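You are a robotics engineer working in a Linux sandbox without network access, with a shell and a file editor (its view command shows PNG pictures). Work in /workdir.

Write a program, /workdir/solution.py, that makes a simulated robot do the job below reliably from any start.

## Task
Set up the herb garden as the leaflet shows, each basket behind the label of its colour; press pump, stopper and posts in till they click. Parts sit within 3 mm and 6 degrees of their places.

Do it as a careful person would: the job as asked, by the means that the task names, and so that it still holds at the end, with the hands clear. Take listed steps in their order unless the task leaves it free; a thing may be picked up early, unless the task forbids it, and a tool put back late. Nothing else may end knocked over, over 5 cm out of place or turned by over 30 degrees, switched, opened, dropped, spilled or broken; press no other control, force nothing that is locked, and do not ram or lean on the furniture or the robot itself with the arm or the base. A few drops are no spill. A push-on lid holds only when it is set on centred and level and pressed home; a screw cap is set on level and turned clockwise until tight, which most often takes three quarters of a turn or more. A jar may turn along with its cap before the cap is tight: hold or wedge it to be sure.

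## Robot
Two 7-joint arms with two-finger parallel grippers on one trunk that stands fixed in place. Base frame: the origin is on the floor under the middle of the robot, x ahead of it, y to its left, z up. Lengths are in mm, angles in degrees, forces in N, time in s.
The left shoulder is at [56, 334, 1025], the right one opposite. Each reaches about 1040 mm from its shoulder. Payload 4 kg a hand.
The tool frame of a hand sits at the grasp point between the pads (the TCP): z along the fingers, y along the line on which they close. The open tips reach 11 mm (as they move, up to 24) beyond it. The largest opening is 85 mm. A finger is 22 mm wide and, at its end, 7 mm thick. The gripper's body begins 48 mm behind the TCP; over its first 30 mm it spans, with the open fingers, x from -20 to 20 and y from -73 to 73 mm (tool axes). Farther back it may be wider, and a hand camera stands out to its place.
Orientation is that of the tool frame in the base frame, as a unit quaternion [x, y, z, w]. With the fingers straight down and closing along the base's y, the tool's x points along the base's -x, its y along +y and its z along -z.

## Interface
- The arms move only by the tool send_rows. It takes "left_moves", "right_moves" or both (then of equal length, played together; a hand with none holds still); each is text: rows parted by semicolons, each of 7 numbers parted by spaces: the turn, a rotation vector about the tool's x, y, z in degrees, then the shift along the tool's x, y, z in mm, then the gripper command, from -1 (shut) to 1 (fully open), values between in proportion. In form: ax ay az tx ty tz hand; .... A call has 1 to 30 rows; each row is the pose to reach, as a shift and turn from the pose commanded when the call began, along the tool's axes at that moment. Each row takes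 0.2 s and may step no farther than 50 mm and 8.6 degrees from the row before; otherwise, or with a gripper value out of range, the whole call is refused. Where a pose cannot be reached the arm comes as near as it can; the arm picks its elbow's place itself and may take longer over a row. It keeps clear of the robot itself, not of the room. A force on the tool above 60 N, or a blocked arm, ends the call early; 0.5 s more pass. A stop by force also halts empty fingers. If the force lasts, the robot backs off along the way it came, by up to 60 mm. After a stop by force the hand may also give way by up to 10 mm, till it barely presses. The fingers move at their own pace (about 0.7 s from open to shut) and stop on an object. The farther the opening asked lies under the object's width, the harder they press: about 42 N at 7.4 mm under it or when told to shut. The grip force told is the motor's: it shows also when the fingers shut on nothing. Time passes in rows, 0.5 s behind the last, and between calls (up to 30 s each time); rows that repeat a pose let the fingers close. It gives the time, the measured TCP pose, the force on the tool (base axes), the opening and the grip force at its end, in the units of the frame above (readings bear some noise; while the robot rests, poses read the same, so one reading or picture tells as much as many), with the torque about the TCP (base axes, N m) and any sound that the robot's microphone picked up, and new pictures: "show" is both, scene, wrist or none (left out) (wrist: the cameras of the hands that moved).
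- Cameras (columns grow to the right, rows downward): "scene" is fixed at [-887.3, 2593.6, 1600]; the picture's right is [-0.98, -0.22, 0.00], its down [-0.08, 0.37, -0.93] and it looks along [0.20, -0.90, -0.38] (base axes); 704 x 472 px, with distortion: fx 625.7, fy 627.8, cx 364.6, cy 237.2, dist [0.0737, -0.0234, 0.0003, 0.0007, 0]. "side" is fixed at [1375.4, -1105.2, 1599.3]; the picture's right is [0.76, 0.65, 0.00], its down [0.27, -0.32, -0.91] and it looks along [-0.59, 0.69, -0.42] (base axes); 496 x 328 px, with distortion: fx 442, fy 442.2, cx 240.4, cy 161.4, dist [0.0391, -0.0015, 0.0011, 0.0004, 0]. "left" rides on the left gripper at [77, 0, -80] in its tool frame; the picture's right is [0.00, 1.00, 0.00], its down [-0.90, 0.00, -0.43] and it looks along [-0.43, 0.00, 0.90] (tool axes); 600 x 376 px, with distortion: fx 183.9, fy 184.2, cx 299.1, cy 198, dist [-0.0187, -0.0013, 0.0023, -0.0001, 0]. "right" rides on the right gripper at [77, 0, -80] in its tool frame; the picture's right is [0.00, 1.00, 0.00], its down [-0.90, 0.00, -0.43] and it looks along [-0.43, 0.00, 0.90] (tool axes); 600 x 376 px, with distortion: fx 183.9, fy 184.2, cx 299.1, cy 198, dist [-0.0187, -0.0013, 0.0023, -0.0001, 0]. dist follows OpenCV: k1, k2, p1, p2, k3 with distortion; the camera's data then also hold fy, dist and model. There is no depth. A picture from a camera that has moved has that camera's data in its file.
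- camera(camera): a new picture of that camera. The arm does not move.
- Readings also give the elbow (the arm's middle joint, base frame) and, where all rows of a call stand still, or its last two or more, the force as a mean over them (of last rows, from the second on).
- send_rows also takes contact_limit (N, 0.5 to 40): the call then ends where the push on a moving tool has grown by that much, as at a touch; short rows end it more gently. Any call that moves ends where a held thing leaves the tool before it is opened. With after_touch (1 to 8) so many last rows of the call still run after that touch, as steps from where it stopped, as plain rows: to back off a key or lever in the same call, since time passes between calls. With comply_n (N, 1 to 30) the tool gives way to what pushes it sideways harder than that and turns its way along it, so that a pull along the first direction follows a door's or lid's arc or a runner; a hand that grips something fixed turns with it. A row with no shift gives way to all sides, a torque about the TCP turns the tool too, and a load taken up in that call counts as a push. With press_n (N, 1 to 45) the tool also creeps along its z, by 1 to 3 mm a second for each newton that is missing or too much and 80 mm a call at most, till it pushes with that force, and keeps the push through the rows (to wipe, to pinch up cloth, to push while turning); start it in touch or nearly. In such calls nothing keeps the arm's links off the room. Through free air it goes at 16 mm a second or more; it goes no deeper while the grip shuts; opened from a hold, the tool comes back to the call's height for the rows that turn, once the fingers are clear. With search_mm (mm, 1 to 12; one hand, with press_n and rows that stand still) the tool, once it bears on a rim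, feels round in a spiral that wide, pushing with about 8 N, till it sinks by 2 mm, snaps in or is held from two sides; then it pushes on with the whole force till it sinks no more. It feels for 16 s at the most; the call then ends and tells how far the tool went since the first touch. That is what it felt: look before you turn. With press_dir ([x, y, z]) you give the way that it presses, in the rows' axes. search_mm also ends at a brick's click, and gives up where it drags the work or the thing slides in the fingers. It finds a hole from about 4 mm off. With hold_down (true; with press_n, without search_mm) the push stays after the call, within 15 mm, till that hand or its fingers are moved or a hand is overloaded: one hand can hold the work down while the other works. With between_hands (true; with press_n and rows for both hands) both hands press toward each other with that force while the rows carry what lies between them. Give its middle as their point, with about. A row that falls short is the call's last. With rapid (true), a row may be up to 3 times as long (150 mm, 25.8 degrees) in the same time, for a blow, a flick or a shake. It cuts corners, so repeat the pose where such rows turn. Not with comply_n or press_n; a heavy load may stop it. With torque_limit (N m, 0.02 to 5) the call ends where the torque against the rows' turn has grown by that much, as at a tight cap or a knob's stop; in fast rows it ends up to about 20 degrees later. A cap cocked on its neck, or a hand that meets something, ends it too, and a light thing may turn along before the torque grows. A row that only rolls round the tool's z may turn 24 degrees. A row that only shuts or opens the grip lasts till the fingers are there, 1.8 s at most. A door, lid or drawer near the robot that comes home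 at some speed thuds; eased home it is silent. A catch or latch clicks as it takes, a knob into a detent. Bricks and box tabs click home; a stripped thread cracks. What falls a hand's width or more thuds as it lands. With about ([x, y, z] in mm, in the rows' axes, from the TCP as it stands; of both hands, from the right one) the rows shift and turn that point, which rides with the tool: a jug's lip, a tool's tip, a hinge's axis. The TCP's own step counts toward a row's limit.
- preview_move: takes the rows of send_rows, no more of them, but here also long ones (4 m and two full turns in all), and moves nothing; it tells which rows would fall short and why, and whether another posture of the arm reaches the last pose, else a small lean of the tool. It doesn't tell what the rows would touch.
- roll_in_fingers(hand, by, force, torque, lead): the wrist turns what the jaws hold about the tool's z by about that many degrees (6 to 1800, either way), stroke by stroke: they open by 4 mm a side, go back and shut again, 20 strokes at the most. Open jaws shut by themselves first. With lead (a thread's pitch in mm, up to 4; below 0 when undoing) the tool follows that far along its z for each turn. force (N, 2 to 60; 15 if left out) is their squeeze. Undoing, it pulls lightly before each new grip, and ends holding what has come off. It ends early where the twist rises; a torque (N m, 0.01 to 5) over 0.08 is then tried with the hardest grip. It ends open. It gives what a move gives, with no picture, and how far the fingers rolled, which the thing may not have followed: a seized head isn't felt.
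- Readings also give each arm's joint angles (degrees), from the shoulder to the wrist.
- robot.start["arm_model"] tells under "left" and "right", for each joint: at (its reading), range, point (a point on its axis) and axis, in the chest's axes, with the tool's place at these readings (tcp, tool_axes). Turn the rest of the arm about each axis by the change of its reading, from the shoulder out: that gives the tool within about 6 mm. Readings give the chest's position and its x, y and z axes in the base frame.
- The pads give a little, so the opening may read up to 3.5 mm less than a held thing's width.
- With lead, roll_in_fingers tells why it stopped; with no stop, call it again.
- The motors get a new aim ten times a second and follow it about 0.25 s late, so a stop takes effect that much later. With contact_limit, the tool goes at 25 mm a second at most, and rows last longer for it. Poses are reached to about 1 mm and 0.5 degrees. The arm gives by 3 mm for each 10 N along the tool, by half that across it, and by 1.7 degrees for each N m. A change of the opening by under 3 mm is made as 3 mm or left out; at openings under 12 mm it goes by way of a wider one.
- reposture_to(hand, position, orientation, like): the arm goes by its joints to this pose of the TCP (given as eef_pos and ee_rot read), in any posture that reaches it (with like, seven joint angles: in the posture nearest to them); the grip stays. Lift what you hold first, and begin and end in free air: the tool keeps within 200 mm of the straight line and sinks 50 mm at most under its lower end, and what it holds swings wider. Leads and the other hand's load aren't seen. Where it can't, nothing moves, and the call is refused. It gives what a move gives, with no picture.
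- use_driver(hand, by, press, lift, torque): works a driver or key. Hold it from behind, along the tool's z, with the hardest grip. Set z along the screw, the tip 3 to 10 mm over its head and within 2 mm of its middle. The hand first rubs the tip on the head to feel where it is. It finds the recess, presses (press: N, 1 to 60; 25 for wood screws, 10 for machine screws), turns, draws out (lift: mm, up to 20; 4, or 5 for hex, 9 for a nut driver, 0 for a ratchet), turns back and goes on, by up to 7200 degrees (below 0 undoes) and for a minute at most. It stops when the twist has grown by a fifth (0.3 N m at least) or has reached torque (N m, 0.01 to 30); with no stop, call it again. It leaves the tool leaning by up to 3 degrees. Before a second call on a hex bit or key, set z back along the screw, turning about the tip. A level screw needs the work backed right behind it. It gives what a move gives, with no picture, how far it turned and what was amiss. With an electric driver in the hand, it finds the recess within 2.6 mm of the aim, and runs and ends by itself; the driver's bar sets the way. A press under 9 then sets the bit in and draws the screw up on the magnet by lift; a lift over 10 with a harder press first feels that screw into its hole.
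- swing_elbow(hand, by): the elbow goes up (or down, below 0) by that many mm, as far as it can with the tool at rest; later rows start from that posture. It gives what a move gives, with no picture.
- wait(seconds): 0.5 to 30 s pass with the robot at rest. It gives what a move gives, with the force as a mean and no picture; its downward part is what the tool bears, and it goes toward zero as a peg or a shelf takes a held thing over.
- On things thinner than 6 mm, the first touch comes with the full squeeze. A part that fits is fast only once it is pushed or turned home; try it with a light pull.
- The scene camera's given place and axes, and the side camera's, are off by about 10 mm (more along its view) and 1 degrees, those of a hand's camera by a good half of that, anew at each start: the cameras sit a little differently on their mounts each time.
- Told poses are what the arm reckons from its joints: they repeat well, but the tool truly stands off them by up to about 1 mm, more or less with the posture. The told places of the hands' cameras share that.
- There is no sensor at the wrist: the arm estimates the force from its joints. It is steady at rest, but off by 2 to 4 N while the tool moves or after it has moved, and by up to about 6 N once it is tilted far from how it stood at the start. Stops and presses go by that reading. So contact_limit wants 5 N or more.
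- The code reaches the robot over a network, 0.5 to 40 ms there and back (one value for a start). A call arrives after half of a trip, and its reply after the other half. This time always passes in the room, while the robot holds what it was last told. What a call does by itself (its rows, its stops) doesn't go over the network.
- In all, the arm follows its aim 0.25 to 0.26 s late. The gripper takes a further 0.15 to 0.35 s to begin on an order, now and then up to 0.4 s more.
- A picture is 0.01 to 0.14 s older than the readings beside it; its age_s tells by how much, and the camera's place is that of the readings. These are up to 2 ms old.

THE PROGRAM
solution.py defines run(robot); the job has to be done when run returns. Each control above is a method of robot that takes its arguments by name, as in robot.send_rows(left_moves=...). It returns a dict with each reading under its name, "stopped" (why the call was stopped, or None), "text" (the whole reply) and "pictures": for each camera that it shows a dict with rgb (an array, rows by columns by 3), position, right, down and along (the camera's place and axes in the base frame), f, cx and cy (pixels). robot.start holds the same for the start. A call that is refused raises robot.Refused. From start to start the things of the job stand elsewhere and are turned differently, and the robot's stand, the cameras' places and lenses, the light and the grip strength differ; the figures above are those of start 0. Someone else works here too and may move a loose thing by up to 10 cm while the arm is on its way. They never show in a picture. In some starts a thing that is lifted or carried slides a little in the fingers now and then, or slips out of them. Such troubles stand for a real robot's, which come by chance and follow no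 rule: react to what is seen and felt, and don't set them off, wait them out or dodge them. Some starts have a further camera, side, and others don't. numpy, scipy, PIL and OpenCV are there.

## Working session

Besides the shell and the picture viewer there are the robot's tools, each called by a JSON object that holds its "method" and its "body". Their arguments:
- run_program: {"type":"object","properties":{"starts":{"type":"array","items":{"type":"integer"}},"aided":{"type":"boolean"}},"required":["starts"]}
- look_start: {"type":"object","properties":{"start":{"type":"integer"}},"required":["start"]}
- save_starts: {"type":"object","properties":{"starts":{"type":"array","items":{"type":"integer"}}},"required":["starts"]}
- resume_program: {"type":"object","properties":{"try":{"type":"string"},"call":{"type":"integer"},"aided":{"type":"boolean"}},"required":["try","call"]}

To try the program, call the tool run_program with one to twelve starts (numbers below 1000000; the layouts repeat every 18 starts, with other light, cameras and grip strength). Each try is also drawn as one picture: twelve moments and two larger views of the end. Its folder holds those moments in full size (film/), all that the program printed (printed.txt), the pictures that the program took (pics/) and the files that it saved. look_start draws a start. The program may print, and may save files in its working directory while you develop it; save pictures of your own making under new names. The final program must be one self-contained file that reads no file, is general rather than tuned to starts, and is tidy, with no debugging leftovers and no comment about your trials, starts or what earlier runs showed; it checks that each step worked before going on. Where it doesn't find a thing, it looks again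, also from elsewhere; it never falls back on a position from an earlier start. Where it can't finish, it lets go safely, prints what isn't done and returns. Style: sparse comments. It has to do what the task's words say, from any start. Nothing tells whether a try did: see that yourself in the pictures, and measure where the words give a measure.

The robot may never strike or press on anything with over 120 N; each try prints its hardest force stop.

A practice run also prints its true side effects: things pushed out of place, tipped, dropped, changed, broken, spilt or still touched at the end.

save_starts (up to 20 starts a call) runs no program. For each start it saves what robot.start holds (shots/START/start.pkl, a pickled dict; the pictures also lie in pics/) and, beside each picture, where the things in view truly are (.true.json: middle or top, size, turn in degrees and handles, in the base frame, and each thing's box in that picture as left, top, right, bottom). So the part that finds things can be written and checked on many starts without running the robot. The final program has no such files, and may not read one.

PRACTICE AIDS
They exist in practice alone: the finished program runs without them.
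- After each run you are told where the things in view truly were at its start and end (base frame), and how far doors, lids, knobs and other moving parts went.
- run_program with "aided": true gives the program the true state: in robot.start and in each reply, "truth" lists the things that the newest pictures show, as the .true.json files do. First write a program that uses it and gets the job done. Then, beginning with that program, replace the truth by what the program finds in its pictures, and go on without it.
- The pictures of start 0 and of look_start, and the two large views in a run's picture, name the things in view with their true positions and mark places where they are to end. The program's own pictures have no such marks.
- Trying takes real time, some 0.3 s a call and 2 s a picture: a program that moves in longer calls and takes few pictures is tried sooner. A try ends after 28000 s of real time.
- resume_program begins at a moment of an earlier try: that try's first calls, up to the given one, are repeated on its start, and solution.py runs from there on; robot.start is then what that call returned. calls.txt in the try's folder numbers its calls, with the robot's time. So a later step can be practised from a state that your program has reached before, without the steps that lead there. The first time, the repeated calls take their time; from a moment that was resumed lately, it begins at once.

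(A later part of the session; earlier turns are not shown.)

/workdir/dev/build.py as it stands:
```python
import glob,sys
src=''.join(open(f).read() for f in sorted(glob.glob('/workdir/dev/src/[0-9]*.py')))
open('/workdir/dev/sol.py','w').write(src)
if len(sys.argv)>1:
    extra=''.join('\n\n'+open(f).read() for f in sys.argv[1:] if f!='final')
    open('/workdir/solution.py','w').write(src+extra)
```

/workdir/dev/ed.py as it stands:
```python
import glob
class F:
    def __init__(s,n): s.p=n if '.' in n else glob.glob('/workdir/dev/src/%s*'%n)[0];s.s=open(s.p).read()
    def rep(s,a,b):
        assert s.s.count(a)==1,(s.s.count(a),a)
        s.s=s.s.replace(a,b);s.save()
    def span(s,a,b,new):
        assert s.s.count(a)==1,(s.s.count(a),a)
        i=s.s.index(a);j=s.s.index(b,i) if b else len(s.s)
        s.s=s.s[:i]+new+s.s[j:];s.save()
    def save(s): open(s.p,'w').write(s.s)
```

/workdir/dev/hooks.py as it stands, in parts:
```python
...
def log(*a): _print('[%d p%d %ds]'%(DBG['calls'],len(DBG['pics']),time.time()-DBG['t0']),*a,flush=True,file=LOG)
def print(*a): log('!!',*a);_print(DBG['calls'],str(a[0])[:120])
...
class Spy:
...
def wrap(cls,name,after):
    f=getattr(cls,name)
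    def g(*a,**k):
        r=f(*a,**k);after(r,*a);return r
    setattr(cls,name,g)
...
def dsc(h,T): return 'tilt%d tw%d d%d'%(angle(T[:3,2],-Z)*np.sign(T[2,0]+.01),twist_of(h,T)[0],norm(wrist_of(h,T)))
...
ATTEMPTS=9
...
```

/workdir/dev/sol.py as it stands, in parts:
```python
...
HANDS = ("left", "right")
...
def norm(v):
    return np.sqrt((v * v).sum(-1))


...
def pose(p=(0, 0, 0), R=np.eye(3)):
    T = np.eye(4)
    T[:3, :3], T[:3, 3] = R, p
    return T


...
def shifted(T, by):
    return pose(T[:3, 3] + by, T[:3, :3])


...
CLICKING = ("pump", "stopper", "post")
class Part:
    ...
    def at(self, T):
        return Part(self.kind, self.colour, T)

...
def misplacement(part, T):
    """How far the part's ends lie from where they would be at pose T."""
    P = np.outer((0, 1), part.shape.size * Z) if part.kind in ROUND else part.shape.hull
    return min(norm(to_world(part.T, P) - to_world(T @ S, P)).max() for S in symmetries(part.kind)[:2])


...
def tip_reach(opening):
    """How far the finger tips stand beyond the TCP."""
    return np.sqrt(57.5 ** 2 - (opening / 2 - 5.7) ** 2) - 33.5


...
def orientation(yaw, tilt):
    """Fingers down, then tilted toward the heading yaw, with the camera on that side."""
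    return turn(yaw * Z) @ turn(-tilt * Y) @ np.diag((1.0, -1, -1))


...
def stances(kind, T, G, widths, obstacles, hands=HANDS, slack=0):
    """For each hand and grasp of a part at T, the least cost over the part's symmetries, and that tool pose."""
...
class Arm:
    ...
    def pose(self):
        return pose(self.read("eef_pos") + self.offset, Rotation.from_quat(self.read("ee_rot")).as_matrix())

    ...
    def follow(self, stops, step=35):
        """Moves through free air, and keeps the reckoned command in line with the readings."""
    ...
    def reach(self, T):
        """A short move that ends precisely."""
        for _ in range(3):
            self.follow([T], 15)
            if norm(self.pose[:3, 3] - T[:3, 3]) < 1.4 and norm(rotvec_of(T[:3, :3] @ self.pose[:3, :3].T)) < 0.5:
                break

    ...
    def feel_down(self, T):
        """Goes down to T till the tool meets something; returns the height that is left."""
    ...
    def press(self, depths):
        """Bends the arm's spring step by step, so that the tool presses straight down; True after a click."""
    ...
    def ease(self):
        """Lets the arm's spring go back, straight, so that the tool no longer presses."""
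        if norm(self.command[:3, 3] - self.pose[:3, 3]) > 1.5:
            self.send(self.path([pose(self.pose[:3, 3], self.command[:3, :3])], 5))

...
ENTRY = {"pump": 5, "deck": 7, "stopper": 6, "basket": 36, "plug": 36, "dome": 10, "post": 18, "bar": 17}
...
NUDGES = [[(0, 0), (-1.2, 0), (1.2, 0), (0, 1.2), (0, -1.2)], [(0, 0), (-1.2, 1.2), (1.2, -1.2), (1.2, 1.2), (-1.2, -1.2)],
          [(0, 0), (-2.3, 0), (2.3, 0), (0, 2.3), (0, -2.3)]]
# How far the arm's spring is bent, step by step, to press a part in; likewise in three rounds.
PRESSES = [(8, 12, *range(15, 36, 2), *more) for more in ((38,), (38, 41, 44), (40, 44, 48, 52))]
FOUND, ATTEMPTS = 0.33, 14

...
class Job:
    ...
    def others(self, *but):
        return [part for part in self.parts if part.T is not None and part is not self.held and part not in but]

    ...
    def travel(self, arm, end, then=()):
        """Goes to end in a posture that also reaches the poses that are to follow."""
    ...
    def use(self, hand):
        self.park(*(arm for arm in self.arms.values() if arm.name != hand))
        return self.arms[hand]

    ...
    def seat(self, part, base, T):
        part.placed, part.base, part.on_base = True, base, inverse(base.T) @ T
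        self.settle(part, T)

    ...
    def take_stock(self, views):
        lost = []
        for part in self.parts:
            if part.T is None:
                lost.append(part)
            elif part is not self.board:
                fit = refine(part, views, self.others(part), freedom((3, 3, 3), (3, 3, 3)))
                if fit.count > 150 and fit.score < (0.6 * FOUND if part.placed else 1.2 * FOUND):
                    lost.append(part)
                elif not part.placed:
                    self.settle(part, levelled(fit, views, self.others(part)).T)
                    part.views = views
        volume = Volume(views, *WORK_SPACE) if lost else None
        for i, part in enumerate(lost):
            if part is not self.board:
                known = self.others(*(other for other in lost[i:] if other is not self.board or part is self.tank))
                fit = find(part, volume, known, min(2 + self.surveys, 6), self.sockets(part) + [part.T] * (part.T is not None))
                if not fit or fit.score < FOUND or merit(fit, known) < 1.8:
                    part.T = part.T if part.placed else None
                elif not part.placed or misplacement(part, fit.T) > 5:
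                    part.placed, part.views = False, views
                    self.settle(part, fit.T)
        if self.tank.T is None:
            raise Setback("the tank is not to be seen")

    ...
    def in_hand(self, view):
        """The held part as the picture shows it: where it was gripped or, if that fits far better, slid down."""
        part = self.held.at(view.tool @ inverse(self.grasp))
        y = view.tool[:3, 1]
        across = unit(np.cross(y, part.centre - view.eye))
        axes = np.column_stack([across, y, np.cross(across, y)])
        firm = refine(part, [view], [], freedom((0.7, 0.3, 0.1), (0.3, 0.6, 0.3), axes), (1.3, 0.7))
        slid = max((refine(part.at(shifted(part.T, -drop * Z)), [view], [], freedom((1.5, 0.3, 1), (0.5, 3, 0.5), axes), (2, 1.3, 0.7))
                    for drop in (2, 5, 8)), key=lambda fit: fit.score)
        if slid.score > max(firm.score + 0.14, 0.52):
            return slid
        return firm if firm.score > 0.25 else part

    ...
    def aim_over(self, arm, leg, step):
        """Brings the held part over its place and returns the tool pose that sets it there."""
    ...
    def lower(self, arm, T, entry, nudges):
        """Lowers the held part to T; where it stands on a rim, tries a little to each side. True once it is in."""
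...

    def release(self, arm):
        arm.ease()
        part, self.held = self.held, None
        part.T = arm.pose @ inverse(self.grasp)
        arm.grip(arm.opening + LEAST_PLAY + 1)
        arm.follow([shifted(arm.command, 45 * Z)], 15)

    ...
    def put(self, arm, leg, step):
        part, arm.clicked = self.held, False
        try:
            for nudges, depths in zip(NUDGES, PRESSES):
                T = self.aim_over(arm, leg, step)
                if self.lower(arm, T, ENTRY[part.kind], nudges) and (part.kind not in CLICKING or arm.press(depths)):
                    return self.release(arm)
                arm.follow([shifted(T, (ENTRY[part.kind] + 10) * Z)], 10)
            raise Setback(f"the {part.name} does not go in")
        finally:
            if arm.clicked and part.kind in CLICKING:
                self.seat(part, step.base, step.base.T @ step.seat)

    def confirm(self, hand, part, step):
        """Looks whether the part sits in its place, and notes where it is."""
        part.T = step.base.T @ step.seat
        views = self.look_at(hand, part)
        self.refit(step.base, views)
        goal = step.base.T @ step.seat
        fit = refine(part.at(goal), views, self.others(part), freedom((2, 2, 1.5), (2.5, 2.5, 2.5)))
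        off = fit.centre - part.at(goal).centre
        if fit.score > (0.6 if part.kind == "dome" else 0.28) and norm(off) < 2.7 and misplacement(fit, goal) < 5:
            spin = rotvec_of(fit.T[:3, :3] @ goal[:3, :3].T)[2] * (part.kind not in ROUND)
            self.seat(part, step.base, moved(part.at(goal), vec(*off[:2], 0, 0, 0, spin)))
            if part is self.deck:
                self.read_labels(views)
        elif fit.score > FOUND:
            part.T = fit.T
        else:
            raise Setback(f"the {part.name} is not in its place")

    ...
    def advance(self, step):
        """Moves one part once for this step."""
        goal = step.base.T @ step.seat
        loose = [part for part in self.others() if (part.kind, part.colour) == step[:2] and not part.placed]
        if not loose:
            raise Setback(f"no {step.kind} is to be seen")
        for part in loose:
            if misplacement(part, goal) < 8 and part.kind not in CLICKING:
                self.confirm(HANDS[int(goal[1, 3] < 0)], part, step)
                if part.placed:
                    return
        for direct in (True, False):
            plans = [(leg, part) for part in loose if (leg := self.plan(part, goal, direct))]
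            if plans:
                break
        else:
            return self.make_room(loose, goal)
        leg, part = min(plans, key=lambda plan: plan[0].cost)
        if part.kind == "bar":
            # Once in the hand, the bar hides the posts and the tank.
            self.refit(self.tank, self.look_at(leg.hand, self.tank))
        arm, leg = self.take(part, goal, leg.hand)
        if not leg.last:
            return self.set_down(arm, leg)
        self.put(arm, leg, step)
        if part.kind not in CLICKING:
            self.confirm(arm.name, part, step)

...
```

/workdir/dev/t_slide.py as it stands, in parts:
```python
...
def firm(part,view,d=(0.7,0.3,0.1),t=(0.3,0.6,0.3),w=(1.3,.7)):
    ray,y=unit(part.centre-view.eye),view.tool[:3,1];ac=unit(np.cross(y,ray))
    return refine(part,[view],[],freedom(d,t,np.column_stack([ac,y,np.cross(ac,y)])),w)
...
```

View /workdir/tmp/a.png

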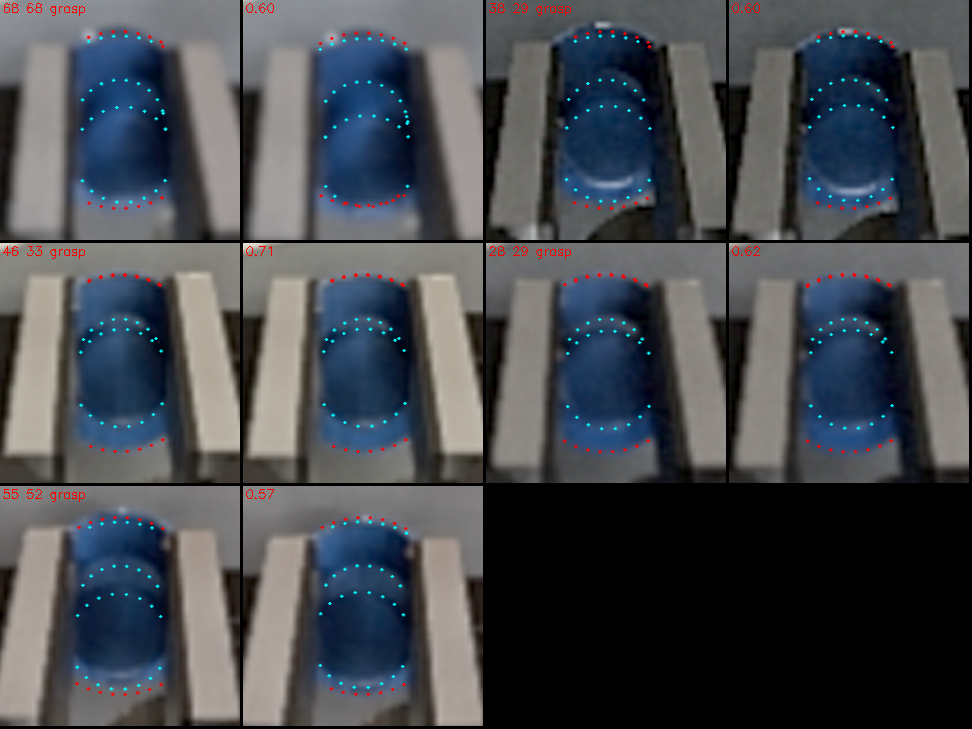

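```bash
cd /workdir && python - <<'E'
import re,glob
for kind in('dome','plug'):
  print(kind)
  for f in sorted(glob.glob('runs/03[356]_*/log.txt')):
    k=None;out=[];L=open(f).readlines();g=[]
    for i,l in enumerate(L):
        m=re.search(r'INSPECT (?:\w+ )?(pump|deck|stopper|basket|plug|dome|post|bar) ',l)
        if m:k=m[1];g=[]
        if k!=kind: continue
        m=re.search(r'grip ([\d.]+): ([\d.]+) f ([\d.]+)',l)
        if m:g.append(m.groups())
        if 'picked' in l: out.append('%s>%s/%s'%g[-1] if g else '?')
        if 'has left' in l: out[-1]+=' LOST'
    print(f[5:16],' | '.join(out))
E
```

```text
dome
033_start23 42.9>44.0/4.3 | 43.2>43.2/6.6 | 42.5>43.5/3.4
033_start27 42.9>44.0/3.1 | 43.6>44.4/3.3 | 42.9>43.7/6.8
033_start28 ? | 42.5>43.6/3.3 | 42.2>43.6/6.3
033_start34 42.2>43.6/2.9 | 43.6>44.4/3.3 | 42.9>44.0/3.0
033_start47 43.2>44.4/3.0 | 43.2>44.4/3.3 | 42.5>44.0/3.3
033_start74 
035_start22 43.2>44.5/3.0 | 42.5>43.6/4.1 | 43.6>43.9/2.8
035_start25 ? | 42.5>43.8/2.7 | 42.5>44.1/3.3
035_start32 43.2>44.2/2.7 | 42.9>44.2/3.3 | 43.2>43.5/5.4
035_start38 42.9>44.2/3.2 | 43.6>44.5/3.3 | 43.6>44.5/2.8
035_start53 ? | 42.2>43.6/4.6 | 42.5>43.6/2.6 | 43.2>44.4/2.7 | 42.9>43.9/2.6
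035_start74 42.5>43.9/3.9 | 43.6>44.4/2.9 | 43.2>44.4/3.0
036_start42 43.2>43.5/6.3 | 42.9>44.1/2.7 | 43.2>43.5/5.7
036_start46 ? | 42.5>43.5/3.4 | 43.2>43.5/5.6 LOST
036_start53 ? | 42.5>43.9/3.0 | 42.5>43.6/2.6 | 43.6>44.4/2.7 | 43.6>44.4/2.8
036_start55 42.9>43.5/2.8 | 42.2>41.1/30.2 LOST | 43.6>44.4/3.2 LOST | 42.9>44.0/2.9 | 42.5>44.0/3.2 | 42.9>44.0/3.9 LOST | 42.5>44.0/4.1
036_start68 43.2>43.9/2.6 | 42.9>43.9/3.8 | 43.2>44.5/3.0
036_start72 42.9>44.1/3.3 | 41.8>43.3/7.1 | 43.2>44.5/3.2 LOST | 43.2>44.5/2.6
plug
033_start23 22.2>22.4/1.7 | 22.2>22.4/1.9 | 22.3>22.8/2.1
033_start27 22.3>22.9/2.4 | 22.6>22.9/1.1 | 22.3>22.9/1.6
033_start28 22.6>22.8/1.6 | 22.2>22.8/2.0 | 21.9>22.4/1.4
033_start34 22.6>22.8/1.4 | 22.3>22.8/1.6 | 22.2>22.8/1.1
033_start47 22.2>22.9/1.6 | 22.2>22.9/2.4 | 22.2>22.9/1.3
033_start74 
035_start22 22.5>22.8/1.7 | 22.6>22.8/1.1 | 21.9>22.8/2.3
035_start25 22.2>22.8/1.3 | 22.3>22.8/2.3 | 22.4>22.8/2.2 | 22.2>22.8/2.3
035_start32 22.3>22.7/1.6 | 22.6>22.7/1.5 | 22.3>22.7/1.9
035_start38 22.3>22.7/2.1 | 22.6>22.7/1.2 | 22.3>22.7/2.1
035_start53 22.2>22.8/1.5 | 22.2>22.8/1.7 | 22.3>22.8/1.9
035_start74 21.9>22.8/1.9 | 22.3>22.8/2.0 | 21.9>22.8/2.0
036_start42 22.6>22.8/1.2 | 22.3>22.8/3.1 | 23.0>23.2/1.2
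036_start46 22.2>22.8/1.3 | 22.6>22.8/2.0 | 22.2>22.8/1.1
036_start53 22.2>22.8/1.9 | 22.2>22.8/2.0 | 22.3>22.8/2.0
036_start55 22.5>22.8/1.2 | 22.6>22.8/1.3 | 22.6>22.8/1.1
036_start68 22.3>22.8/1.4 | 22.3>22.8/1.5 | 22.6>22.8/1.8
036_start72 22.2>22.8/1.3 | 21.9>22.4/2.1 | 22.3>22.8/2.1
```

```bash
cd /workdir/dev && python - <<'E'
from ed import F
f=F('80')
f.span('''# How far the arm's spring is bent''','''FOUND, ATTEMPTS''','''# How far the arm's spring is bent, step by step, to press a part in while it is held, and then with the finger tips.
HELD_PRESS = (8, 12, *range(15, 34, 2))
TIP_PRESSES = [(*range(8, 33, 4), last) for last in (42, 54)]
# The opening at which the finger tips bear on a part's ledge, and the height of that.
LEDGES = {"pump": (13, 26), "stopper": (19, 9), "post": (12, 121)}
''')
f.rep('''        if slid.score > max(firm.score + 0.14, 0.52):''','''        if slid.score > max(firm.score + 0.14, 0.52) and part.kind != "stopper":''')
f.rep('''    def release(self, arm):
        arm.ease()
''','''    def release(self, arm):
        with contextlib.suppress(Slipped):
            arm.ease()
''')
f.span('''            for nudges, depths in zip(NUDGES, PRESSES):''','''                arm.follow([shifted(T, (ENTRY''','''            for nudges in NUDGES:
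                T = self.aim_over(arm, leg, step)
                if self.lower(arm, T, ENTRY[part.kind], nudges):
                    if part.kind in CLICKING:
                        arm.press(HELD_PRESS)
                    return self.release(arm)
''')
f.span('''    def confirm(self''','''        part.T = step.base.T @ step.seat
        views''','''    def press_home(self, hand, part, step):
        """Presses a part that stands loose in its seat with the finger tips, till it clicks."""
        width, height = LEDGES[part.kind]
        turns = [orientation(yaw, tilt) for yaw in range(-45, 46, 15) for tilt in (15, 22, 30, 40)]
        G = np.array([pose(height * Z - R @ (-9.5, 0, tip_reach(width)), R) for R in turns])
        costs, tools = stances(part.kind, part.T, G, np.full(len(G), width), self.others(part), slack=1)
        costs += [[4 * (name != hand)] for name in HANDS]
        if np.isinf(costs.min()):
            return
        best = np.unravel_index(costs.argmin(), costs.shape)
        arm, T = self.use(HANDS[best[0]]), tools[best]
        arm.aim, arm.clicked = width, False
        try:
            self.travel(arm, shifted(T, 45 * Z), [T])
            for depths in TIP_PRESSES:
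                arm.reach(shifted(T, 25 * Z))
                if arm.feel_down(shifted(T, -4 * Z)) > 8 or arm.press(depths):
                    break
            arm.ease()
            arm.follow([shifted(T, 45 * Z)], 15)
        finally:
            if arm.clicked:
                self.seat(part, step.base, step.base.T @ step.seat)

    def confirm(self, hand, part, step):
        """Looks whether the part sits in its place, and notes where it is. One that has yet to click is pressed."""
''')
f.span('''        off = fit.centre - part.at(goal).centre''','''            spin = ''','''        off = fit.centre - part.at(goal).centre
        there = fit.score > (0.6 if part.kind == "dome" else 0.28) and misplacement(fit, goal) < 5
        if there and part.kind in CLICKING:
            part.T = fit.T
            self.press_home(hand, part, step)
        elif there and norm(off) < 2.7:
''')
f.rep("if misplacement(part, goal) < 8 and part.kind not in CLICKING:","if misplacement(part, goal) < 8:")
f.rep('''        if part.kind not in CLICKING:
            self.confirm(arm.name, part, step)''','''        if not part.placed:
            self.confirm(arm.name, part, step)''')
E
cat > x_tip.py <<'E'
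HELD_PRESS=()
wrap(Job,'press_home',lambda r,j,h,p,s:log('  HOME',p.name,p.placed,[dsc(a.name,a.command) for a in j.arms.values()],[a.opening for a in j.arms.values()]))
_st=Job.steps
def _steps(j):
    s=_st(j);return [x for x in s if x.kind in('pump','deck','stopper','post')]
Job.steps=_steps
E
python build.py hooks.py x_tip.py
```

```text
(no output)
```

{"method": "run_program", "body": {"starts": [68,23,22], "aided": true}}

```text
start 68: the program ran to its end; ended at 428 s after 307 calls; force stops 0; side effects: none; picture: runs/037_start68/film.png
truly, at the start (base frame, mm): grow deck middle [754.0, 439.0, 746.0], turned -11.0 degrees; basil basket middle [765.0, -175.0, 756.0], turned -90.0 degrees; peat plug middle [715.0, -142.0, 755.0], turned -74.0 degrees; clear dome middle [554.0, -200.0, 747.0], turned 7.0 degrees; thyme basket middle [765.0, -247.0, 756.0], turned -90.0 degrees; peat plug middle [855.0, -24.0, 743.0], turned 49.0 degrees; clear dome middle [722.0, -375.0, 735.0], turned -102.0 degrees; dill basket middle [765.0, -103.0, 756.0], turned -90.0 degrees; peat plug middle [635.0, -290.0, 755.0], turned -167.0 degrees; clear dome middle [632.0, -196.0, 747.0], turned 11.0 degrees; light bar middle [570.0, 355.0, 740.0], turned -90.0 degrees; water pump middle [566.0, 171.0, 745.0], turned -90.0 degrees; filler stopper middle [629.0, 328.0, 743.0], turned -161.0 degrees; lamp post middle [760.0, -313.0, 801.0], turned -90.0 degrees; lamp post middle [685.0, -313.0, 801.0], turned -90.0 degrees; garden board middle [670.0, 85.0, 735.0], turned -90.0 degrees
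truly, at the end (base frame, mm): grow deck middle [755.0, 85.0, 804.0], turned -90.0 degrees; basil basket middle [765.0, -175.0, 756.0], turned -90.0 degrees; peat plug middle [715.0, -142.0, 755.0], turned -74.0 degrees; clear dome middle [554.0, -200.0, 747.0], turned 7.0 degrees; thyme basket middle [765.0, -247.0, 756.0], turned -90.0 degrees; peat plug middle [855.0, -24.0, 743.0], turned 49.0 degrees; clear dome middle [722.0, -375.0, 735.0], turned -102.0 degrees; dill basket middle [765.0, -103.0, 756.0], turned -90.0 degrees; peat plug middle [635.0, -290.0, 755.0], turned -167.0 degrees; clear dome middle [632.0, -196.0, 747.0], turned 11.0 degrees; light bar middle [570.0, 355.0, 740.0], turned -90.0 degrees; water pump middle [777.0, 85.0, 756.0], turned 91.0 degrees; filler stopper middle [784.0, 21.0, 807.0], turned -174.0 degrees; lamp post middle [754.0, 204.0, 848.0], turned -45.0 degrees; lamp post middle [754.0, -34.0, 848.0], turned -53.0 degrees
307 The herb garden is set up.

start 23: the program ran to its end; ended at 899 s after 687 calls; force stops 0; side effects: none; picture: runs/037_start23/film.png
truly, at the start (base frame, mm): grow deck middle [695.0, 361.0, 746.0], turned -72.0 degrees; basil basket middle [765.0, -275.0, 756.0], turned -90.0 degrees; peat plug middle [853.0, -167.0, 743.0], turned 1.0 degrees; clear dome middle [600.0, 61.0, 747.0], turned -2.0 degrees; thyme basket middle [765.0, -347.0, 756.0], turned -90.0 degrees; peat plug middle [685.0, -213.0, 756.0], turned -118.0 degrees; clear dome middle [617.0, -279.0, 747.0], turned 162.0 degrees; dill basket middle [765.0, -203.0, 756.0], turned -90.0 degrees; peat plug middle [613.0, -348.0, 755.0], turned 169.0 degrees; clear dome middle [620.0, -410.0,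 747.0], turned 88.0 degrees; light bar middle [570.0, 255.0, 740.0], turned -90.0 degrees; water pump middle [531.0, 83.0, 745.0], turned -140.0 degrees; filler stopper middle [657.0, 64.0, 743.0], turned 164.0 degrees; lamp post middle [760.0, -413.0, 801.0], turned -90.0 degrees; lamp post middle [685.0, -413.0, 801.0], turned -90.0 degrees; garden board middle [670.0, -15.0, 735.0], turned -90.0 degrees
truly, at the end (base frame, mm): grow deck middle [755.0, 10.0, 804.0], turned -90.0 degrees; basil basket middle [765.0, -275.0, 756.0], turned -90.0 degrees; peat plug middle [853.0, -167.0, 743.0], turned 1.0 degrees; clear dome middle [600.0, 61.0, 747.0], turned -2.0 degrees; thyme basket middle [765.0, -347.0, 756.0], turned -90.0 degrees; peat plug middle [685.0, -213.0, 756.0], turned -118.0 degrees; clear dome middle [617.0, -279.0, 747.0], turned 162.0 degrees; dill basket middle [765.0, -203.0, 756.0], turned -90.0 degrees; peat plug middle [613.0, -348.0, 755.0], turned 169.0 degrees; clear dome middle [620.0, -410.0, 747.0], turned 88.0 degrees; light bar middle [570.0, 255.0, 740.0], turned -90.0 degrees; water pump middle [778.0, 11.0, 756.0], turned 91.0 degrees; filler stopper middle [785.0, -54.0, 807.0], turned 177.0 degrees; lamp post middle [760.0, -413.0, 801.0], turned -90.0 degrees; lamp post middle [753.0, 130.0, 848.0], turned -59.0 degrees
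215 post: the right arm fell short
269 post: the tank is not to be seen
321 stopper: the tank is not to be seen
373 stopper: the tank is not to be seen
425 stopper: the tank is not to be seen
477 stopper: the tank is not to be seen
529 stopper: the tank is not to be seen
581 stopper: the tank is not to be seen
633 stopper: the tank is not to be seen
685 stopper: the tank is not to be seen
687 Not done: stopper, post

start 22: the program ran to its end; ended at 518 s after 388 calls; force stops 0; side effects: none; picture: runs/037_start22/film.png
truly, at the start (base frame, mm): grow deck middle [746.0, 436.0, 746.0], turned -101.0 degrees; basil basket middle [765.0, -125.0, 756.0], turned -90.0 degrees; peat plug middle [820.0, -138.0, 743.0], turned 43.0 degrees; clear dome middle [626.0, -97.0, 747.0], turned -89.0 degrees; thyme basket middle [765.0, -197.0, 756.0], turned -90.0 degrees; peat plug middle [691.0, -34.0, 755.0], turned -66.0 degrees; clear dome middle [575.0, -274.0, 747.0], turned -25.0 degrees; dill basket middle [765.0, -53.0, 756.0], turned -90.0 degrees; peat plug middle [654.0, -224.0, 755.0], turned 86.0 degrees; clear dome middle [734.0, -321.0, 735.0], turned 112.0 degrees; light bar middle [539.0, 355.0, 740.0], turned -89.0 degrees; water pump middle [659.0, 257.0, 745.0], turned 3.0 degrees; filler stopper middle [610.0, 370.0, 743.0], turned -119.0 degrees; lamp post middle [760.0, -263.0, 801.0], turned -90.0 degrees; lamp post middle [685.0, -263.0, 801.0], turned -90.0 degrees; garden board middle [670.0, 135.0, 735.0], turned -90.0 degrees
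truly, at the end (base frame, mm): grow deck middle [754.0, 141.0, 804.0], turned -90.0 degrees; basil basket middle [765.0, -125.0, 756.0], turned -90.0 degrees; peat plug middle [820.0, -138.0, 743.0], turned 43.0 degrees; clear dome middle [626.0, -97.0, 747.0], turned -89.0 degrees; thyme basket middle [765.0, -197.0, 756.0], turned -90.0 degrees; peat plug middle [691.0, -34.0, 755.0], turned -66.0 degrees; clear dome middle [575.0, -274.0, 747.0], turned -25.0 degrees; dill basket middle [722.0, -86.0, 756.0], turned -88.0 degrees; peat plug middle [654.0, -224.0, 755.0], turned 86.0 degrees; clear dome middle [734.0, -321.0, 735.0], turned 112.0 degrees; light bar middle [539.0, 355.0, 740.0], turned -89.0 degrees; water pump middle [777.0, 142.0, 756.0], turned 90.0 degrees; filler stopper middle [783.0, 78.0, 807.0], turned -134.0 degrees; lamp post middle [754.0, 23.0, 848.0], turned -60.0 degrees; lamp post middle [754.0, 261.0, 848.0], turned -45.0 degrees
238 post: it has left the fingers
388 The herb garden is set up.
```

```bash
cd /workdir && cut -c1-180 runs/037_start23/log.txt | sed -n 4,110p
```

```text
[62 p18 164s] INSPECT pump right [531.2  81.7 745.5] err[ 0.2 -1.3  0.5] tilt 90/90 yaw 40.4/-140 pump 0.63/190
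[67 p19 174s]    down left -0.7 xy [-0.2 -0.8] load [-0.9  0.4  0.9] w 54.4 
[69 p19 179s]   picked c21 tilt-49 tw67 d686 last w 40.0/40.0 f 42.2 [63 77  0 45 46 85 52] pump 0.71/161
[73 p20 193s]   inhand [ 0.1 -0.1  0. ] [-0. -0.  0.] 0.76  TRUE[-0.2 -0.7  0.8] tilt 0/0
[73 p20 193s]   over tilt40 tw-32 d601 [ 41  56  18  72  21  21 -52] tank 0.76/259 err[ 0.1 -1.   1.2] tilt 0/0 yaw -90.1/-90
[76 p20 202s]    down left 8.6 xy [0.2 0.1] load [-0.7  1.4  1.1] w 40.0 STOP
[79 p20 210s]    down left 5.0 xy [0.6 0.2] load [-1.2 -0.4  6.7] w 40.0 
[80 p20 212s]    eased False [0.1 0.7 1.3] [764.7 -16.  772.8]
[93 p22 229s]    down left 5.0 xy [1.  0.2] load [-1.2  1.1  4.7] w 13.3 
[94 p22 231s]    bear [-4.   0.1  8.3] [774.5 -16.  792. ] [-0.2 -0.1 -7.9] [ 4. 21. -3.] 
[95 p22 234s]    bear [-5.3 -1.  12.6] [774.5 -15.9 791.9] [ -1.5  -0.2 -11.9] [ 0. 27. -3.] 
[96 p22 236s]    bear [-3.6 -0.6 16.1] [774.2 -16.  791.9] [ -3.1  -0.5 -16. ] [-1. 22. -2.] 
[97 p22 239s]    bear [-3.5 -0.5 19.6] [774.  -16.1 791.8] [ -4.6  -0.6 -19.9] [-3. 17. -3.] 
[98 p22 241s]    bear [-3.6 -1.7 23.2] [773.8 -16.  791.7] [ -6.2  -1.  -23.9] [-6. 10.  0.] 
[99 p22 244s]    bear [-3.  -1.7 26.6] [773.7 -16.  791.7] [ -7.9  -1.5 -28. ] [-6. 10. -1.] 
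[100 p22 246s]    bear [-1.8 -1.4 29.7] [773.3 -16.1 791.7] [ -9.3  -2.  -32. ] [-7.  0.  1.] 
[101 p22 250s]    stop stopped in row 4 (right hand): the arm was blocked (hand on something outside); the commanded pose is now the measured one heard snap
[101 p22 250s]    bear [-2.5  1.1  2.9] [772.5 -16.1 790.9] [0. 0. 0.] [18. 12. -8.]  the arm was blocked (hand on something 
[101 p22 250s]    eased True [-2.5  1.1  2.9] [772.5 -16.1 790.9]
[102 p22 252s]   HOME pump True ['tilt15 tw-34 d500', 'tilt29 tw-28 d649'] [85.2, 13.3]
[102 p22 252s]   CONFIRM pump True [-0.3  0.4  1.3] mis 1.7 pump 0.69/245 err[-0.1 -1.   0.5] tilt 0/0 yaw -89.1/90
[110 p24 262s] INSPECT deck left [696.3 362.8 746.5] err[1.3 1.8 0.5] tilt 0/0 yaw -71.4/-72 deck 0.59/1136
[115 p25 268s]    down left -0.0 xy [ 0.3 -0.2] load [ 0.1  2.  -0.6] w 70.4 
[117 p25 273s]   picked c10 tilt29 tw19 d518 last w 50.0/50.0 f 44.1 [  6  51   9  92  22   9 -42] deck 0.64/389
[120 p26 282s]   inhand [-0.1 -0.2 -0.3] [-0.1 -0.1  0.3] 0.78  TRUE[-1.5  0.3  0.4] tilt 0/0
[122 p27 286s]   inhand [ 0.  -0.1 -0. ] [-0. -0.  0.] 0.66  TRUE[-1.6  0.8  0.2] tilt 0/0
[122 p27 286s]   over tilt30 tw31 d673 [ 31  61  -1  49  23  47 -44] tank 0.75/114 err[1.8 1.  1.6] tilt 0/0 yaw -89.9/-90
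[124 p27 292s]    down left 3.8 xy [ 0.2 -1. ] load [1.3 0.2 6.6] w 50.0 
[134 p29 307s]   CONFIRM deck True [ 0.2 -0.7 -0.2] mis 1.0 deck 0.66/995 err[2.5 1.2 0.5] tilt 0/0 yaw -90.0/-90
[142 p31 321s] INSPECT stopper right [657.3  62.8 743. ] err[ 0.3 -1.2  0. ] tilt 0/0 stopper 0.86/187
[147 p32 327s]    down left -0.4 xy [0.5 0.1] load [-0.2  0.  -1.9] w 34.0 
[149 p32 333s]   picked c12 tilt20 tw-21 d620 last w 14.8/14.0 f 43.1 [ 36  59   0  67  12  36 -31] stopper 0.85/110
[152 p33 340s]   inhand [-0.1 -0.  -0. ] [-0.  -0.1 -0. ] 0.60  TRUE[ 0.4 -1.7 -0.7] tilt 1/0
[152 p33 340s]   over tilt20 tw-5 d671 [ 17  60  -7  48  10  53 -10] tank 0.59/479 deck 0.63/331 err[ 0.6 -1.5  0.9] tilt 0/0 yaw -90.2/-90
[155 p33 351s]    down left 7.3 xy [-0.4  0.4] load [-0.9 -0.3 -0.3] w 14.8 STOP
[155 p33 351s]    eased False [-0.9 -0.3 -0.3] [782.8 -80.5 836. ]
[168 p35 370s]    down left 4.8 xy [0.8 0.6] load [ 0.5 -0.1  6.2] w 19.6 
[169 p35 374s]    bear [-3.9 -1.4  9.9] [784.7 -80.  831.7] [-0.3 -0.2 -7.8] [-17.  20.   1.] 
[170 p35 377s]    bear [-3.5 -1.  13.4] [784.7 -80.  831.5] [ -1.6  -0.7 -11.8] [-19.  18.   0.] 
[171 p35 380s]    bear [-3.7 -1.1 16.8] [784.5 -80.1 831.4] [ -2.9  -1.1 -15.9] [-15.  18.   2.] 
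[172 p35 383s]    bear [-1.9 -0.7 19.7] [784.4 -80.2 831.4] [ -4.4  -1.6 -20. ] [-13.  12.   1.] 
[173 p35 386s]    stop None heard snap
[173 p35 386s]    bear [-2.5 -1.  22.2] [783.8 -80.3 830.2] [ -5.2  -2.  -22.8] [-13.  10.   3.] 
[174 p35 390s]    eased True [-0.5 -0.6  3.2] [784.3 -80.2 830.7]
[175 p35 392s]   HOME stopper True ['tilt15 tw-34 d500', 'tilt22 tw-5 d666'] [85.2, 19.2]
[175 p35 392s]   CONFIRM stopper True [-0.6  0.   1.3] mis 1.5 stopper 0.81/147 err[-0.2 -1.6 -0.3] tilt 0/0
[181 p37 400s] INSPECT post right [ 684.7 -414.   802.1] err[-0.3 -1.   1.1] tilt 0/0 post 0.70/307
[186 p38 406s]    down left -0.3 xy [0.4 0.3] load [-0.8 -2.3  1. ] w 34.9 
[188 p38 411s]   picked c9 tilt30 tw9 d482 last w 14.8/15.0 f 46.2 [-17  40 -11  99   8  12   4] post 0.62/72
[191 p39 422s]   inhand [ 0.1 -0.1  0. ] [-0.1  0.  -0.1] 0.62  TRUE[ 0.  -1.3  1.4] tilt 0/0
[191 p39 423s]   over tilt29 tw-2 d676 [ 29  57 -10  45  13  49  -8] tank 0.77/195 err[-0.5 -0.6  0.7] tilt 0/0 yaw -90.2/-90
[193 p39 430s]    down left 6.0 xy [ 0.6 -0.1] load [-0.8  0.1  6.4] w 14.8 
[194 p39 433s]    eased False [-0.5  1.4  1.8] [749.2 100.  896.3]
[207 p41 451s]    down left 5.0 xy [0.4 0.9] load [-0.3 -0.8  3.9] w 12.4 
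[208 p41 454s]    bear [ 0.1 -2.1  6.4] [747.7 101.  927.1] [-0.4 -1.3 -7.6] [ 22. -15.  13.] 
[209 p41 457s]    bear [ 0.1 -0.3  9.9] [749.  103.3 926.7] [ -1.3  -2.3 -11.6] [ 4. -2.  6.] 
[210 p41 460s]    bear [-0.7  0.2 13.3] [749.1 103.2 926.3] [ -1.8  -3.  -15.6] [  9. -12.   2.] 
[211 p41 463s]    bear [-0.7  1.3 15. ] [748.8 104.  926. ] [ -2.1  -4.6 -19.7] [  2. -18.  -4.] 
[212 p41 466s]    bear [-0.9  1.1 18.6] [749.1 104.9 925.5] [ -3.   -6.1 -23.5] [ 12. -10.  -3.] 
[213 p41 470s]    stop None heard snap
[213 p41 470s]    bear [-0.1 -1.7 12.8] [748.1  99.1 911.1] [ -2.7  -1.  -13.6] [-9. -6. -9.] 
[214 p41 474s]    eased True [-0.1 -1.4  3.7] [748.5  99.2 911.2]
[215 p41 481s] !! post: the right arm fell short
[269 p57 554s] !! post: the tank is not to be seen
[321 p73 635s] !! stopper: the tank is not to be seen
[373 p89 715s] !! stopper: the tank is not to be seen
[425 p105 799s] !! stopper: the tank is not to be seen
[477 p121 880s] !! stopper: the tank is not to be seen
[529 p137 961s] !! stopper: the tank is not to be seen
[581 p153 1040s] !! stopper: the tank is not to be seen
[633 p169 1120s] !! stopper: the tank is not to be seen
[685 p185 1204s] !! stopper: the tank is not to be seen
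[687 p185 1221s] !! Not done: stopper, post
[687 p185 1221s] end cpu 211 rss 565
```

```bash
cd /workdir && for s in 68 22; do echo == $s; grep -v "bear" runs/037_start$s/log.txt | cut -c1-170 | grep -v "INSPECT\|inhand\|picked"; grep -B1 -A1 "heard snap" runs/037_start$s/log.txt | grep bear | cut -c1-140; done
```

```text
== 68
[3 p0 10s]    reposture left [-50.  30. -35.  90.  35.  55.  17.] -> [-73.  17. -49.  94.   7.  61.  24.] 
[6 p0 21s]    reposture right [-50.  30. -35.  90.  35.  55.  17.] -> [-73.  16. -48.  94.   6.  62.  25.] 
[56 p16 136s] stock [] [] steps left 5 {'left': (array([ 0.3, -5.2,  1.8,  0.1, -0.4,  0.3]), array([0.8, 0.8, 0.7]), np.False_), 'right': (array([-2.8, -1.6, -0.9,  0.6,
[72 p19 188s]    down left 0.4 xy [ 0.1 -0.5] load [1.3 1.3 1.8] w 60.5 
[78 p20 206s]   over tilt39 tw-39 d660 [ 29  66 -27  53  70  49 -77] tank 0.40/256 err[ 0.7 -0.9  0.1] tilt 0/0 yaw -90.0/-90
[81 p20 215s]    down left 6.3 xy [-0.3  0.7] load [0.9 1.1 0.3] w 40.1 STOP
[81 p20 215s]    eased False [0.9 1.1 0.3] [766.5  84.8 772.9]
[94 p22 233s]    down left 5.1 xy [1.3 0.9] load [-1.1 -1.6  4.3] w 12.2 
[102 p22 253s]    stop stopped in row 4 (right hand): the arm was blocked (hand on something outside); the commanded pose is now the measured one heard snap
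[102 p22 253s]    eased True [-1.4 -2.1  0.8] [769.3  84.9 789.1]
[103 p22 255s]   HOME pump True ['tilt15 tw-34 d500', 'tilt39 tw-37 d660'] [85.3, 12.2]
[103 p22 255s]   CONFIRM pump True [-0.5  0.4  1.1] mis 1.8 pump 0.63/245 err[ 0.2 -0.1 -0.1] tilt 0/0 yaw -88.5/90
[116 p25 274s]    down left 0.7 xy [ 0.2 -0.1] load [-1.9  1.   2. ] w 70.4 
[122 p26 293s]   over tilt30 tw23 d625 [ 25  54   4  64  15  35 -34] tank 0.67/114 err[2.2 0.2 1.1] tilt 0/0 yaw -90.1/-90
[124 p26 298s]    down left 3.4 xy [ 0.2 -0. ] load [-4.1  2.3  4.6] w 50.0 
[134 p28 312s]   CONFIRM deck True [ 1.  -0.1 -0.5] mis 1.3 deck 0.61/986 err[ 1.8 -0.1  0.2] tilt 0/0 yaw -90.2/-90
[145 p31 327s]    down left -0.6 xy [0.3 0.1] load [-0.2 -0.3  1.6] w 34.0 
[150 p32 342s]   over tilt19 tw9 d697 [ 21  64 -11  38  16  59 -15] tank 0.57/317 deck 0.64/210 err[2.1 0.2 0.8] tilt 0/0 yaw -90.3/-90
[153 p32 353s]    down left 3.8 xy [-0.6 -0. ] load [-3.  -0.3  3. ] w 15.0 
[154 p32 355s]    eased False [-0.2 -1.   0. ] [784.4  21.9 833.2]
[167 p34 372s]    down left 4.7 xy [ 1.  -0.5] load [-0.2  3.   4.4] w 19.7 
[169 p34 378s]    stop None heard snap
[170 p34 381s]    eased True [0.2 0.6 1.9] [782.7  22.3 830.8]
[171 p34 384s]   HOME stopper True ['tilt30 tw9 d643', 'tilt14 tw34 d500'] [19.7, 12.2]
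[171 p34 384s]   CONFIRM stopper True [-1.   0.3  1.8] mis 2.1 stopper 0.76/151 err[ 1.7  0.6 -0.4] tilt 1/0
[184 p37 404s]    down left -0.3 xy [0.2 0.7] load [ 0.3 -1.8 -1.5] w 35.4 
[189 p38 419s]   over tilt39 tw9 d684 [ 22  68 -52  42  56  45 -12] tank 0.52/115 err[ 0.6 -0.4  0.5] tilt 0/0 yaw -89.8/-90
[191 p38 427s]    down left 6.1 xy [ 0.5 -0.4] load [-2.3 -1.9  5.8] w 15.0 
[192 p38 429s]    eased False [-1.  -0.5  0.5] [748.9 197.6 894.6]
[205 p40 449s]    down left 4.6 xy [ 0.7 -0.3] load [-1.3  0.5  5. ] w 11.6 
[211 p40 465s]    stop None heard snap
[212 p40 470s]    eased True [-0.1 -0.5  1.9] [748.8 197.4 925.9]
[213 p40 472s]   HOME post True ['tilt15 tw-34 d499', 'tilt40 tw9 d699'] [19.0, 11.6]
[213 p40 472s]   CONFIRM post True [ 0.5 -0.2  2.2] mis 2.3 post 0.60/327 err[ 0.8 -0.5  0.7] tilt 0/0
[224 p43 488s]    down left -0.5 xy [0.5 0.2] load [ 0.7 -0.5 -2.2] w 35.4 
[229 p44 502s]   over tilt20 tw8 d670 [  7  60 -49  47  45  66 -11] tank 0.54/626 err[ 0.4 -0.3  0.9] tilt 0/0 yaw -89.8/-90
[232 p44 512s]    down left 6.1 xy [1. 0.] load [-1.1 -1.6  7.3] w 15.0 
[233 p44 515s]    eased False [ 0.  -0.9  0.8] [752.9 -36.1 897.4]
[246 p46 536s]    down left 4.8 xy [1.4 0.7] load [-0.9  0.   5. ] w 12.2 
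[251 p46 549s]    stop None heard snap
[252 p46 553s]    eased True [-3.3 -1.   0.8] [752.  -36.  926.4]
[253 p46 555s]   HOME post True ['tilt15 tw-34 d499', 'tilt29 tw8 d640'] [19.0, 11.9]
[253 p46 555s]   CONFIRM post True [-0.4  0.3  1.5] mis 1.6 post 0.60/304 err[-0.   0.1  0.4] tilt 0/0
[305 p62 621s] stock ['dome LOST'] [] steps left 0 
[307 p62 637s] !! The herb garden is set up.
[307 p62 637s] end cpu 70 rss 453
[101 p22 249s]    bear [-0.5 -0.9 26.4] [769.5  84.7 789.8] [ -8.1  -5.7 -31.8] [-24. -23.  33.] 
[102 p22 253s]    bear [-1.4 -2.1  0.8] [769.3  84.9 789.1] [0. 0. 0.] [-15.  31.  39.]  the arm was blocked (hand on something 
[168 p34 375s]    bear [-2.6  4.3  8. ] [782.9  22.2 831.3] [ 0.   0.2 -7.8] [ 23.  33. -15.] 
[169 p34 378s]    bear [-4.2  1.6 12.2] [782.5  22.4 830.4] [ -0.4   1.4 -11.1] [48. 27.  3.] 
[210 p40 462s]    bear [ 2.3 -2.9 18.7] [754.  194.9 925.2] [ -5.2   0.7 -23.3] [-26. -20.  40.] 
[211 p40 465s]    bear [-6.6 -4.3 24.5] [748.7 197.3 925. ] [ -0.2  -2.2 -27.8] [-49.  -6.  25.] 
[250 p46 547s]    bear [ 1.6 -0.7 20.4] [753.7 -34.3 927. ] [ -4.3  -1.  -19.8] [-32.   6.  28.] 
[251 p46 549s]    bear [-1.8 -2.7 23.7] [752.6 -35.4 926.3] [ -3.7  -0.2 -23.3] [-33.   9.  15.] 
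== 22
[3 p0 11s]    reposture left [-50.  30. -35.  90.  35.  55.  17.] -> [-73.  17. -49.  94.   7.  61.  24.] 
[6 p0 18s]    reposture right [-50.  30. -35.  90.  35.  55.  17.] -> [-74.  16. -49.  95.   6.  61.  24.] 
[56 p16 126s] stock [] [] steps left 5 {'left': (array([  7.5,   0.5, -11.7,   0.1,   0.4,   0.4]), array([0.9, 1. , 1.1]), np.False_), 'right': (array([-8.7,  0.2,  7.3,
[69 p19 189s]    down left -0.8 xy [0.5 0.2] load [-0.8 -0.4 -0.3] w 49.1 
[74 p20 199s]   over tilt49 tw-112 d657 [-14  89 -75  54  29  76  93]
[76 p20 203s]    down left 3.1 xy [ 0.4 -0.2] load [-0.8  1.9  5.6] w 40.0 
[94 p23 241s]    down left -0.1 xy [ 0.3 -0.5] load [ 0.  -0.2  0.7] w 60.5 
[100 p24 260s]   over tilt-40 tw137 d688 [ 57  73  53  42 151 -44 -35] tank 0.50/405 err[-1.1 -1.4  0.7] tilt 0/0 yaw -89.9/-90
[103 p24 269s]    down left 8.8 xy [0.1 0.6] load [1.5 0.7 1.3] w 40.0 STOP
[105 p24 274s]    down left 5.6 xy [0.6 0.4] load [-1.5 -1.1  5.6] w 40.0 
[106 p24 276s]    eased False [-0.3 -0.1  1.1] [764.2 134.1 773. ]
[121 p26 305s]    down left 5.4 xy [0.8 0.4] load [-1.3 -0.7  5.5] w 13.3 
[129 p26 325s]    stop stopped in row 4 (right hand): the arm was blocked (hand on something outside); the commanded pose is now the measured one heard snap
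[129 p26 325s]    eased True [-0.6 -0.2  0.7] [767.4 132.  789.2]
[130 p26 327s]   HOME pump True ['tilt14 tw-34 d500', 'tilt39 tw-23 d666'] [50.1, 13.3]
[130 p26 327s]   CONFIRM pump True [-0.4  0.9  0.7] mis 1.3 pump 0.66/239 err[-1.3 -0.5 -0.6] tilt 0/0 yaw -89.8/90
[143 p29 344s]    down left -0.1 xy [0.2 0.1] load [-1.3  2.5 -0.8] w 69.9 
[148 p30 356s]   over tilt20 tw18 d656 [  6  60 -30  53  39  56 -36] tank 0.52/132 err[-0.5 -1.5 -0.2] tilt 0/0 yaw -90.0/-90
[150 p30 361s]    down left 3.6 xy [-0.2  0. ] load [-1.5 -0.4  3.7] w 50.1 
[160 p32 373s]   CONFIRM deck True [-1.  -0.3 -0.5] mis 1.4 deck 0.60/998 err[-0.2 -1.8 -1. ] tilt 0/0 yaw -90.2/-90
[172 p35 388s]    down left 0.1 xy [0.4 0.3] load [0.  0.3 1.5] w 33.5 
[177 p36 402s]   over tilt20 tw5 d673 [  8  64 -38  47  43  58 -24] tank 0.65/350 deck 0.71/202 err[ 0.2 -1.6 -0.7] tilt 0/0 yaw -90.2/-90
[181 p36 414s]    down left 6.0 xy [0.6 0.2] load [ 1.1 -0.3  1.1] w 14.4 STOP
[181 p36 414s]    eased False [ 1.1 -0.3  1.1] [782.   69.9 833.4]
[194 p38 433s]    down left 5.4 xy [0.4 0.2] load [-1.5 -0.7  6. ] w 19.2 
[197 p38 441s]    stop None heard snap
[198 p38 445s]    eased True [ 0.8 -1.8  1. ] [783.   70.3 829.7]
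[199 p38 447s]   HOME stopper True ['tilt23 tw6 d663', 'tilt14 tw34 d504'] [19.2, 13.3]
[199 p38 447s]   CONFIRM stopper True [-0.4 -0.1  1.3] mis 1.5 stopper 0.82/139 err[-0.3 -1.3 -2.2] tilt 2/0
[210 p41 461s]    down left -0.7 xy [-0.1 -0.1] load [-1.1 -1.4  0.7] w 35.2 
[215 p42 475s]   over tilt39 tw9 d508 [  0  38 -14  93  55  17 -57] tank 0.68/446 err[ 0.4 -1.6 -0.1] tilt 0/0 yaw -89.9/-90
[218 p42 485s]    down left 5.3 xy [ 0.2 -0.6] load [-2.1  0.3  8.1] w 14.8 
[219 p42 488s]    eased False [-0.4 -0.3  1.9] [746.1 251.8 893. ]
[232 p44 507s]    down left 3.8 xy [0.4 0. ] load [ 1.9 -0.4  5.6] w 12.7 
[235 p44 517s]    stop None heard snap
[236 p44 521s]    eased True [-1.   0.3  1.9] [757.7 252.7 924.2]
[238 p44 527s]    stop stopped in row 4 (left hand): the held thing left the tool; the commanded pose is now the measured one heard None
[238 p44 527s] !! post: it has left the fingers
[281 p56 566s]    preview fall short: row 2, 3, 4, 5, 6, 7, 8 (row 2: joint 7 at its end (1 is at the shoulder); short by 10.0 mm and 2.0 degrees; another posture of the 
[283 p56 576s]    reposture right [ 21.  30. -35.  90.  35.  55. -84.] -> [ 20.  20. -24.  86.  39.  70. -83.] 
[295 p60 598s] stock [] [] steps left 1 
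[306 p63 620s]    down left -0.2 xy [ 0.5 -0.3] load [-0.4  0.2 -1.4] w 35.6 
[311 p64 634s]   over tilt30 tw3 d636 [ 12  54 -36  58  39  46 -18] tank 0.62/668 err[-0.3 -0.9 -0.8] tilt 0/0 yaw -89.8/-90
[314 p64 643s]    down left 6.5 xy [0.1 0.2] load [-1.7 -1.   7.2] w 14.8 
[315 p64 646s]    eased False [ 0.  -0.4  1.2] [748.9  19.1 895.5]
[328 p66 665s]    down left 4.5 xy [1.  0.3] load [-0.1  1.6  6.5] w 11.6 
[332 p66 673s]    stop None heard snap
[333 p66 677s]    eased True [-1.1  0.   1. ] [749.8  20.5 927. ]
[334 p66 679s]   HOME post True ['tilt14 tw-34 d500', 'tilt30 tw4 d658'] [85.2, 11.6]
[334 p66 679s]   CONFIRM post True [-2.   0.1  2.1] mis 3.0 post 0.70/326 err[-1.8 -1.6  0.5] tilt 0/0
[386 p82 735s] stock [] [] steps left 0 
[388 p82 744s] !! The herb garden is set up.
[388 p82 744s] end cpu 93 rss 448
[128 p26 321s]    bear [-1.  -1.7 28.3] [767.8 132.1 789.9] [ -6.   -3.4 -31.9] [ 18. -29.  39.] 
[129 p26 325s]    bear [-0.6 -0.2  0.7] [767.4 132.  789.2] [0. 0. 0.] [21. -1. 38.]  the arm was blocked (hand on something 
[196 p38 438s]    bear [-3.3  0.3 12.5] [783.5  70.3 830.2] [ -1.   -0.1 -11.7] [ 14. -26. -14.] 
[197 p38 441s]    bear [-3.6  0.8 15.4] [782.7  70.3 829.3] [ -1.4   0.  -15.1] [ 13. -22. -11.] 
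[234 p44 515s]    bear [ 2.  -0.1 13.5] [759.3 252.  925.1] [ -2.2  -0.1 -11.8] [-11. -10.  -5.] 
[235 p44 517s]    bear [ 2.8  0.1 17. ] [759.3 252.2 924.2] [ -2.4  -0.3 -15.1] [-15.   1. -15.] 
[331 p66 671s]    bear [-0.6  1.4 15.1] [750.3  21.6 926.7] [ -2.2  -2.5 -15.5] [40. -1. 46.] 
[332 p66 673s]    bear [-1.4  0.6 18.8] [749.7  21.  925.9] [ -2.2  -2.2 -19.2] [25. 14. 46.] 
```

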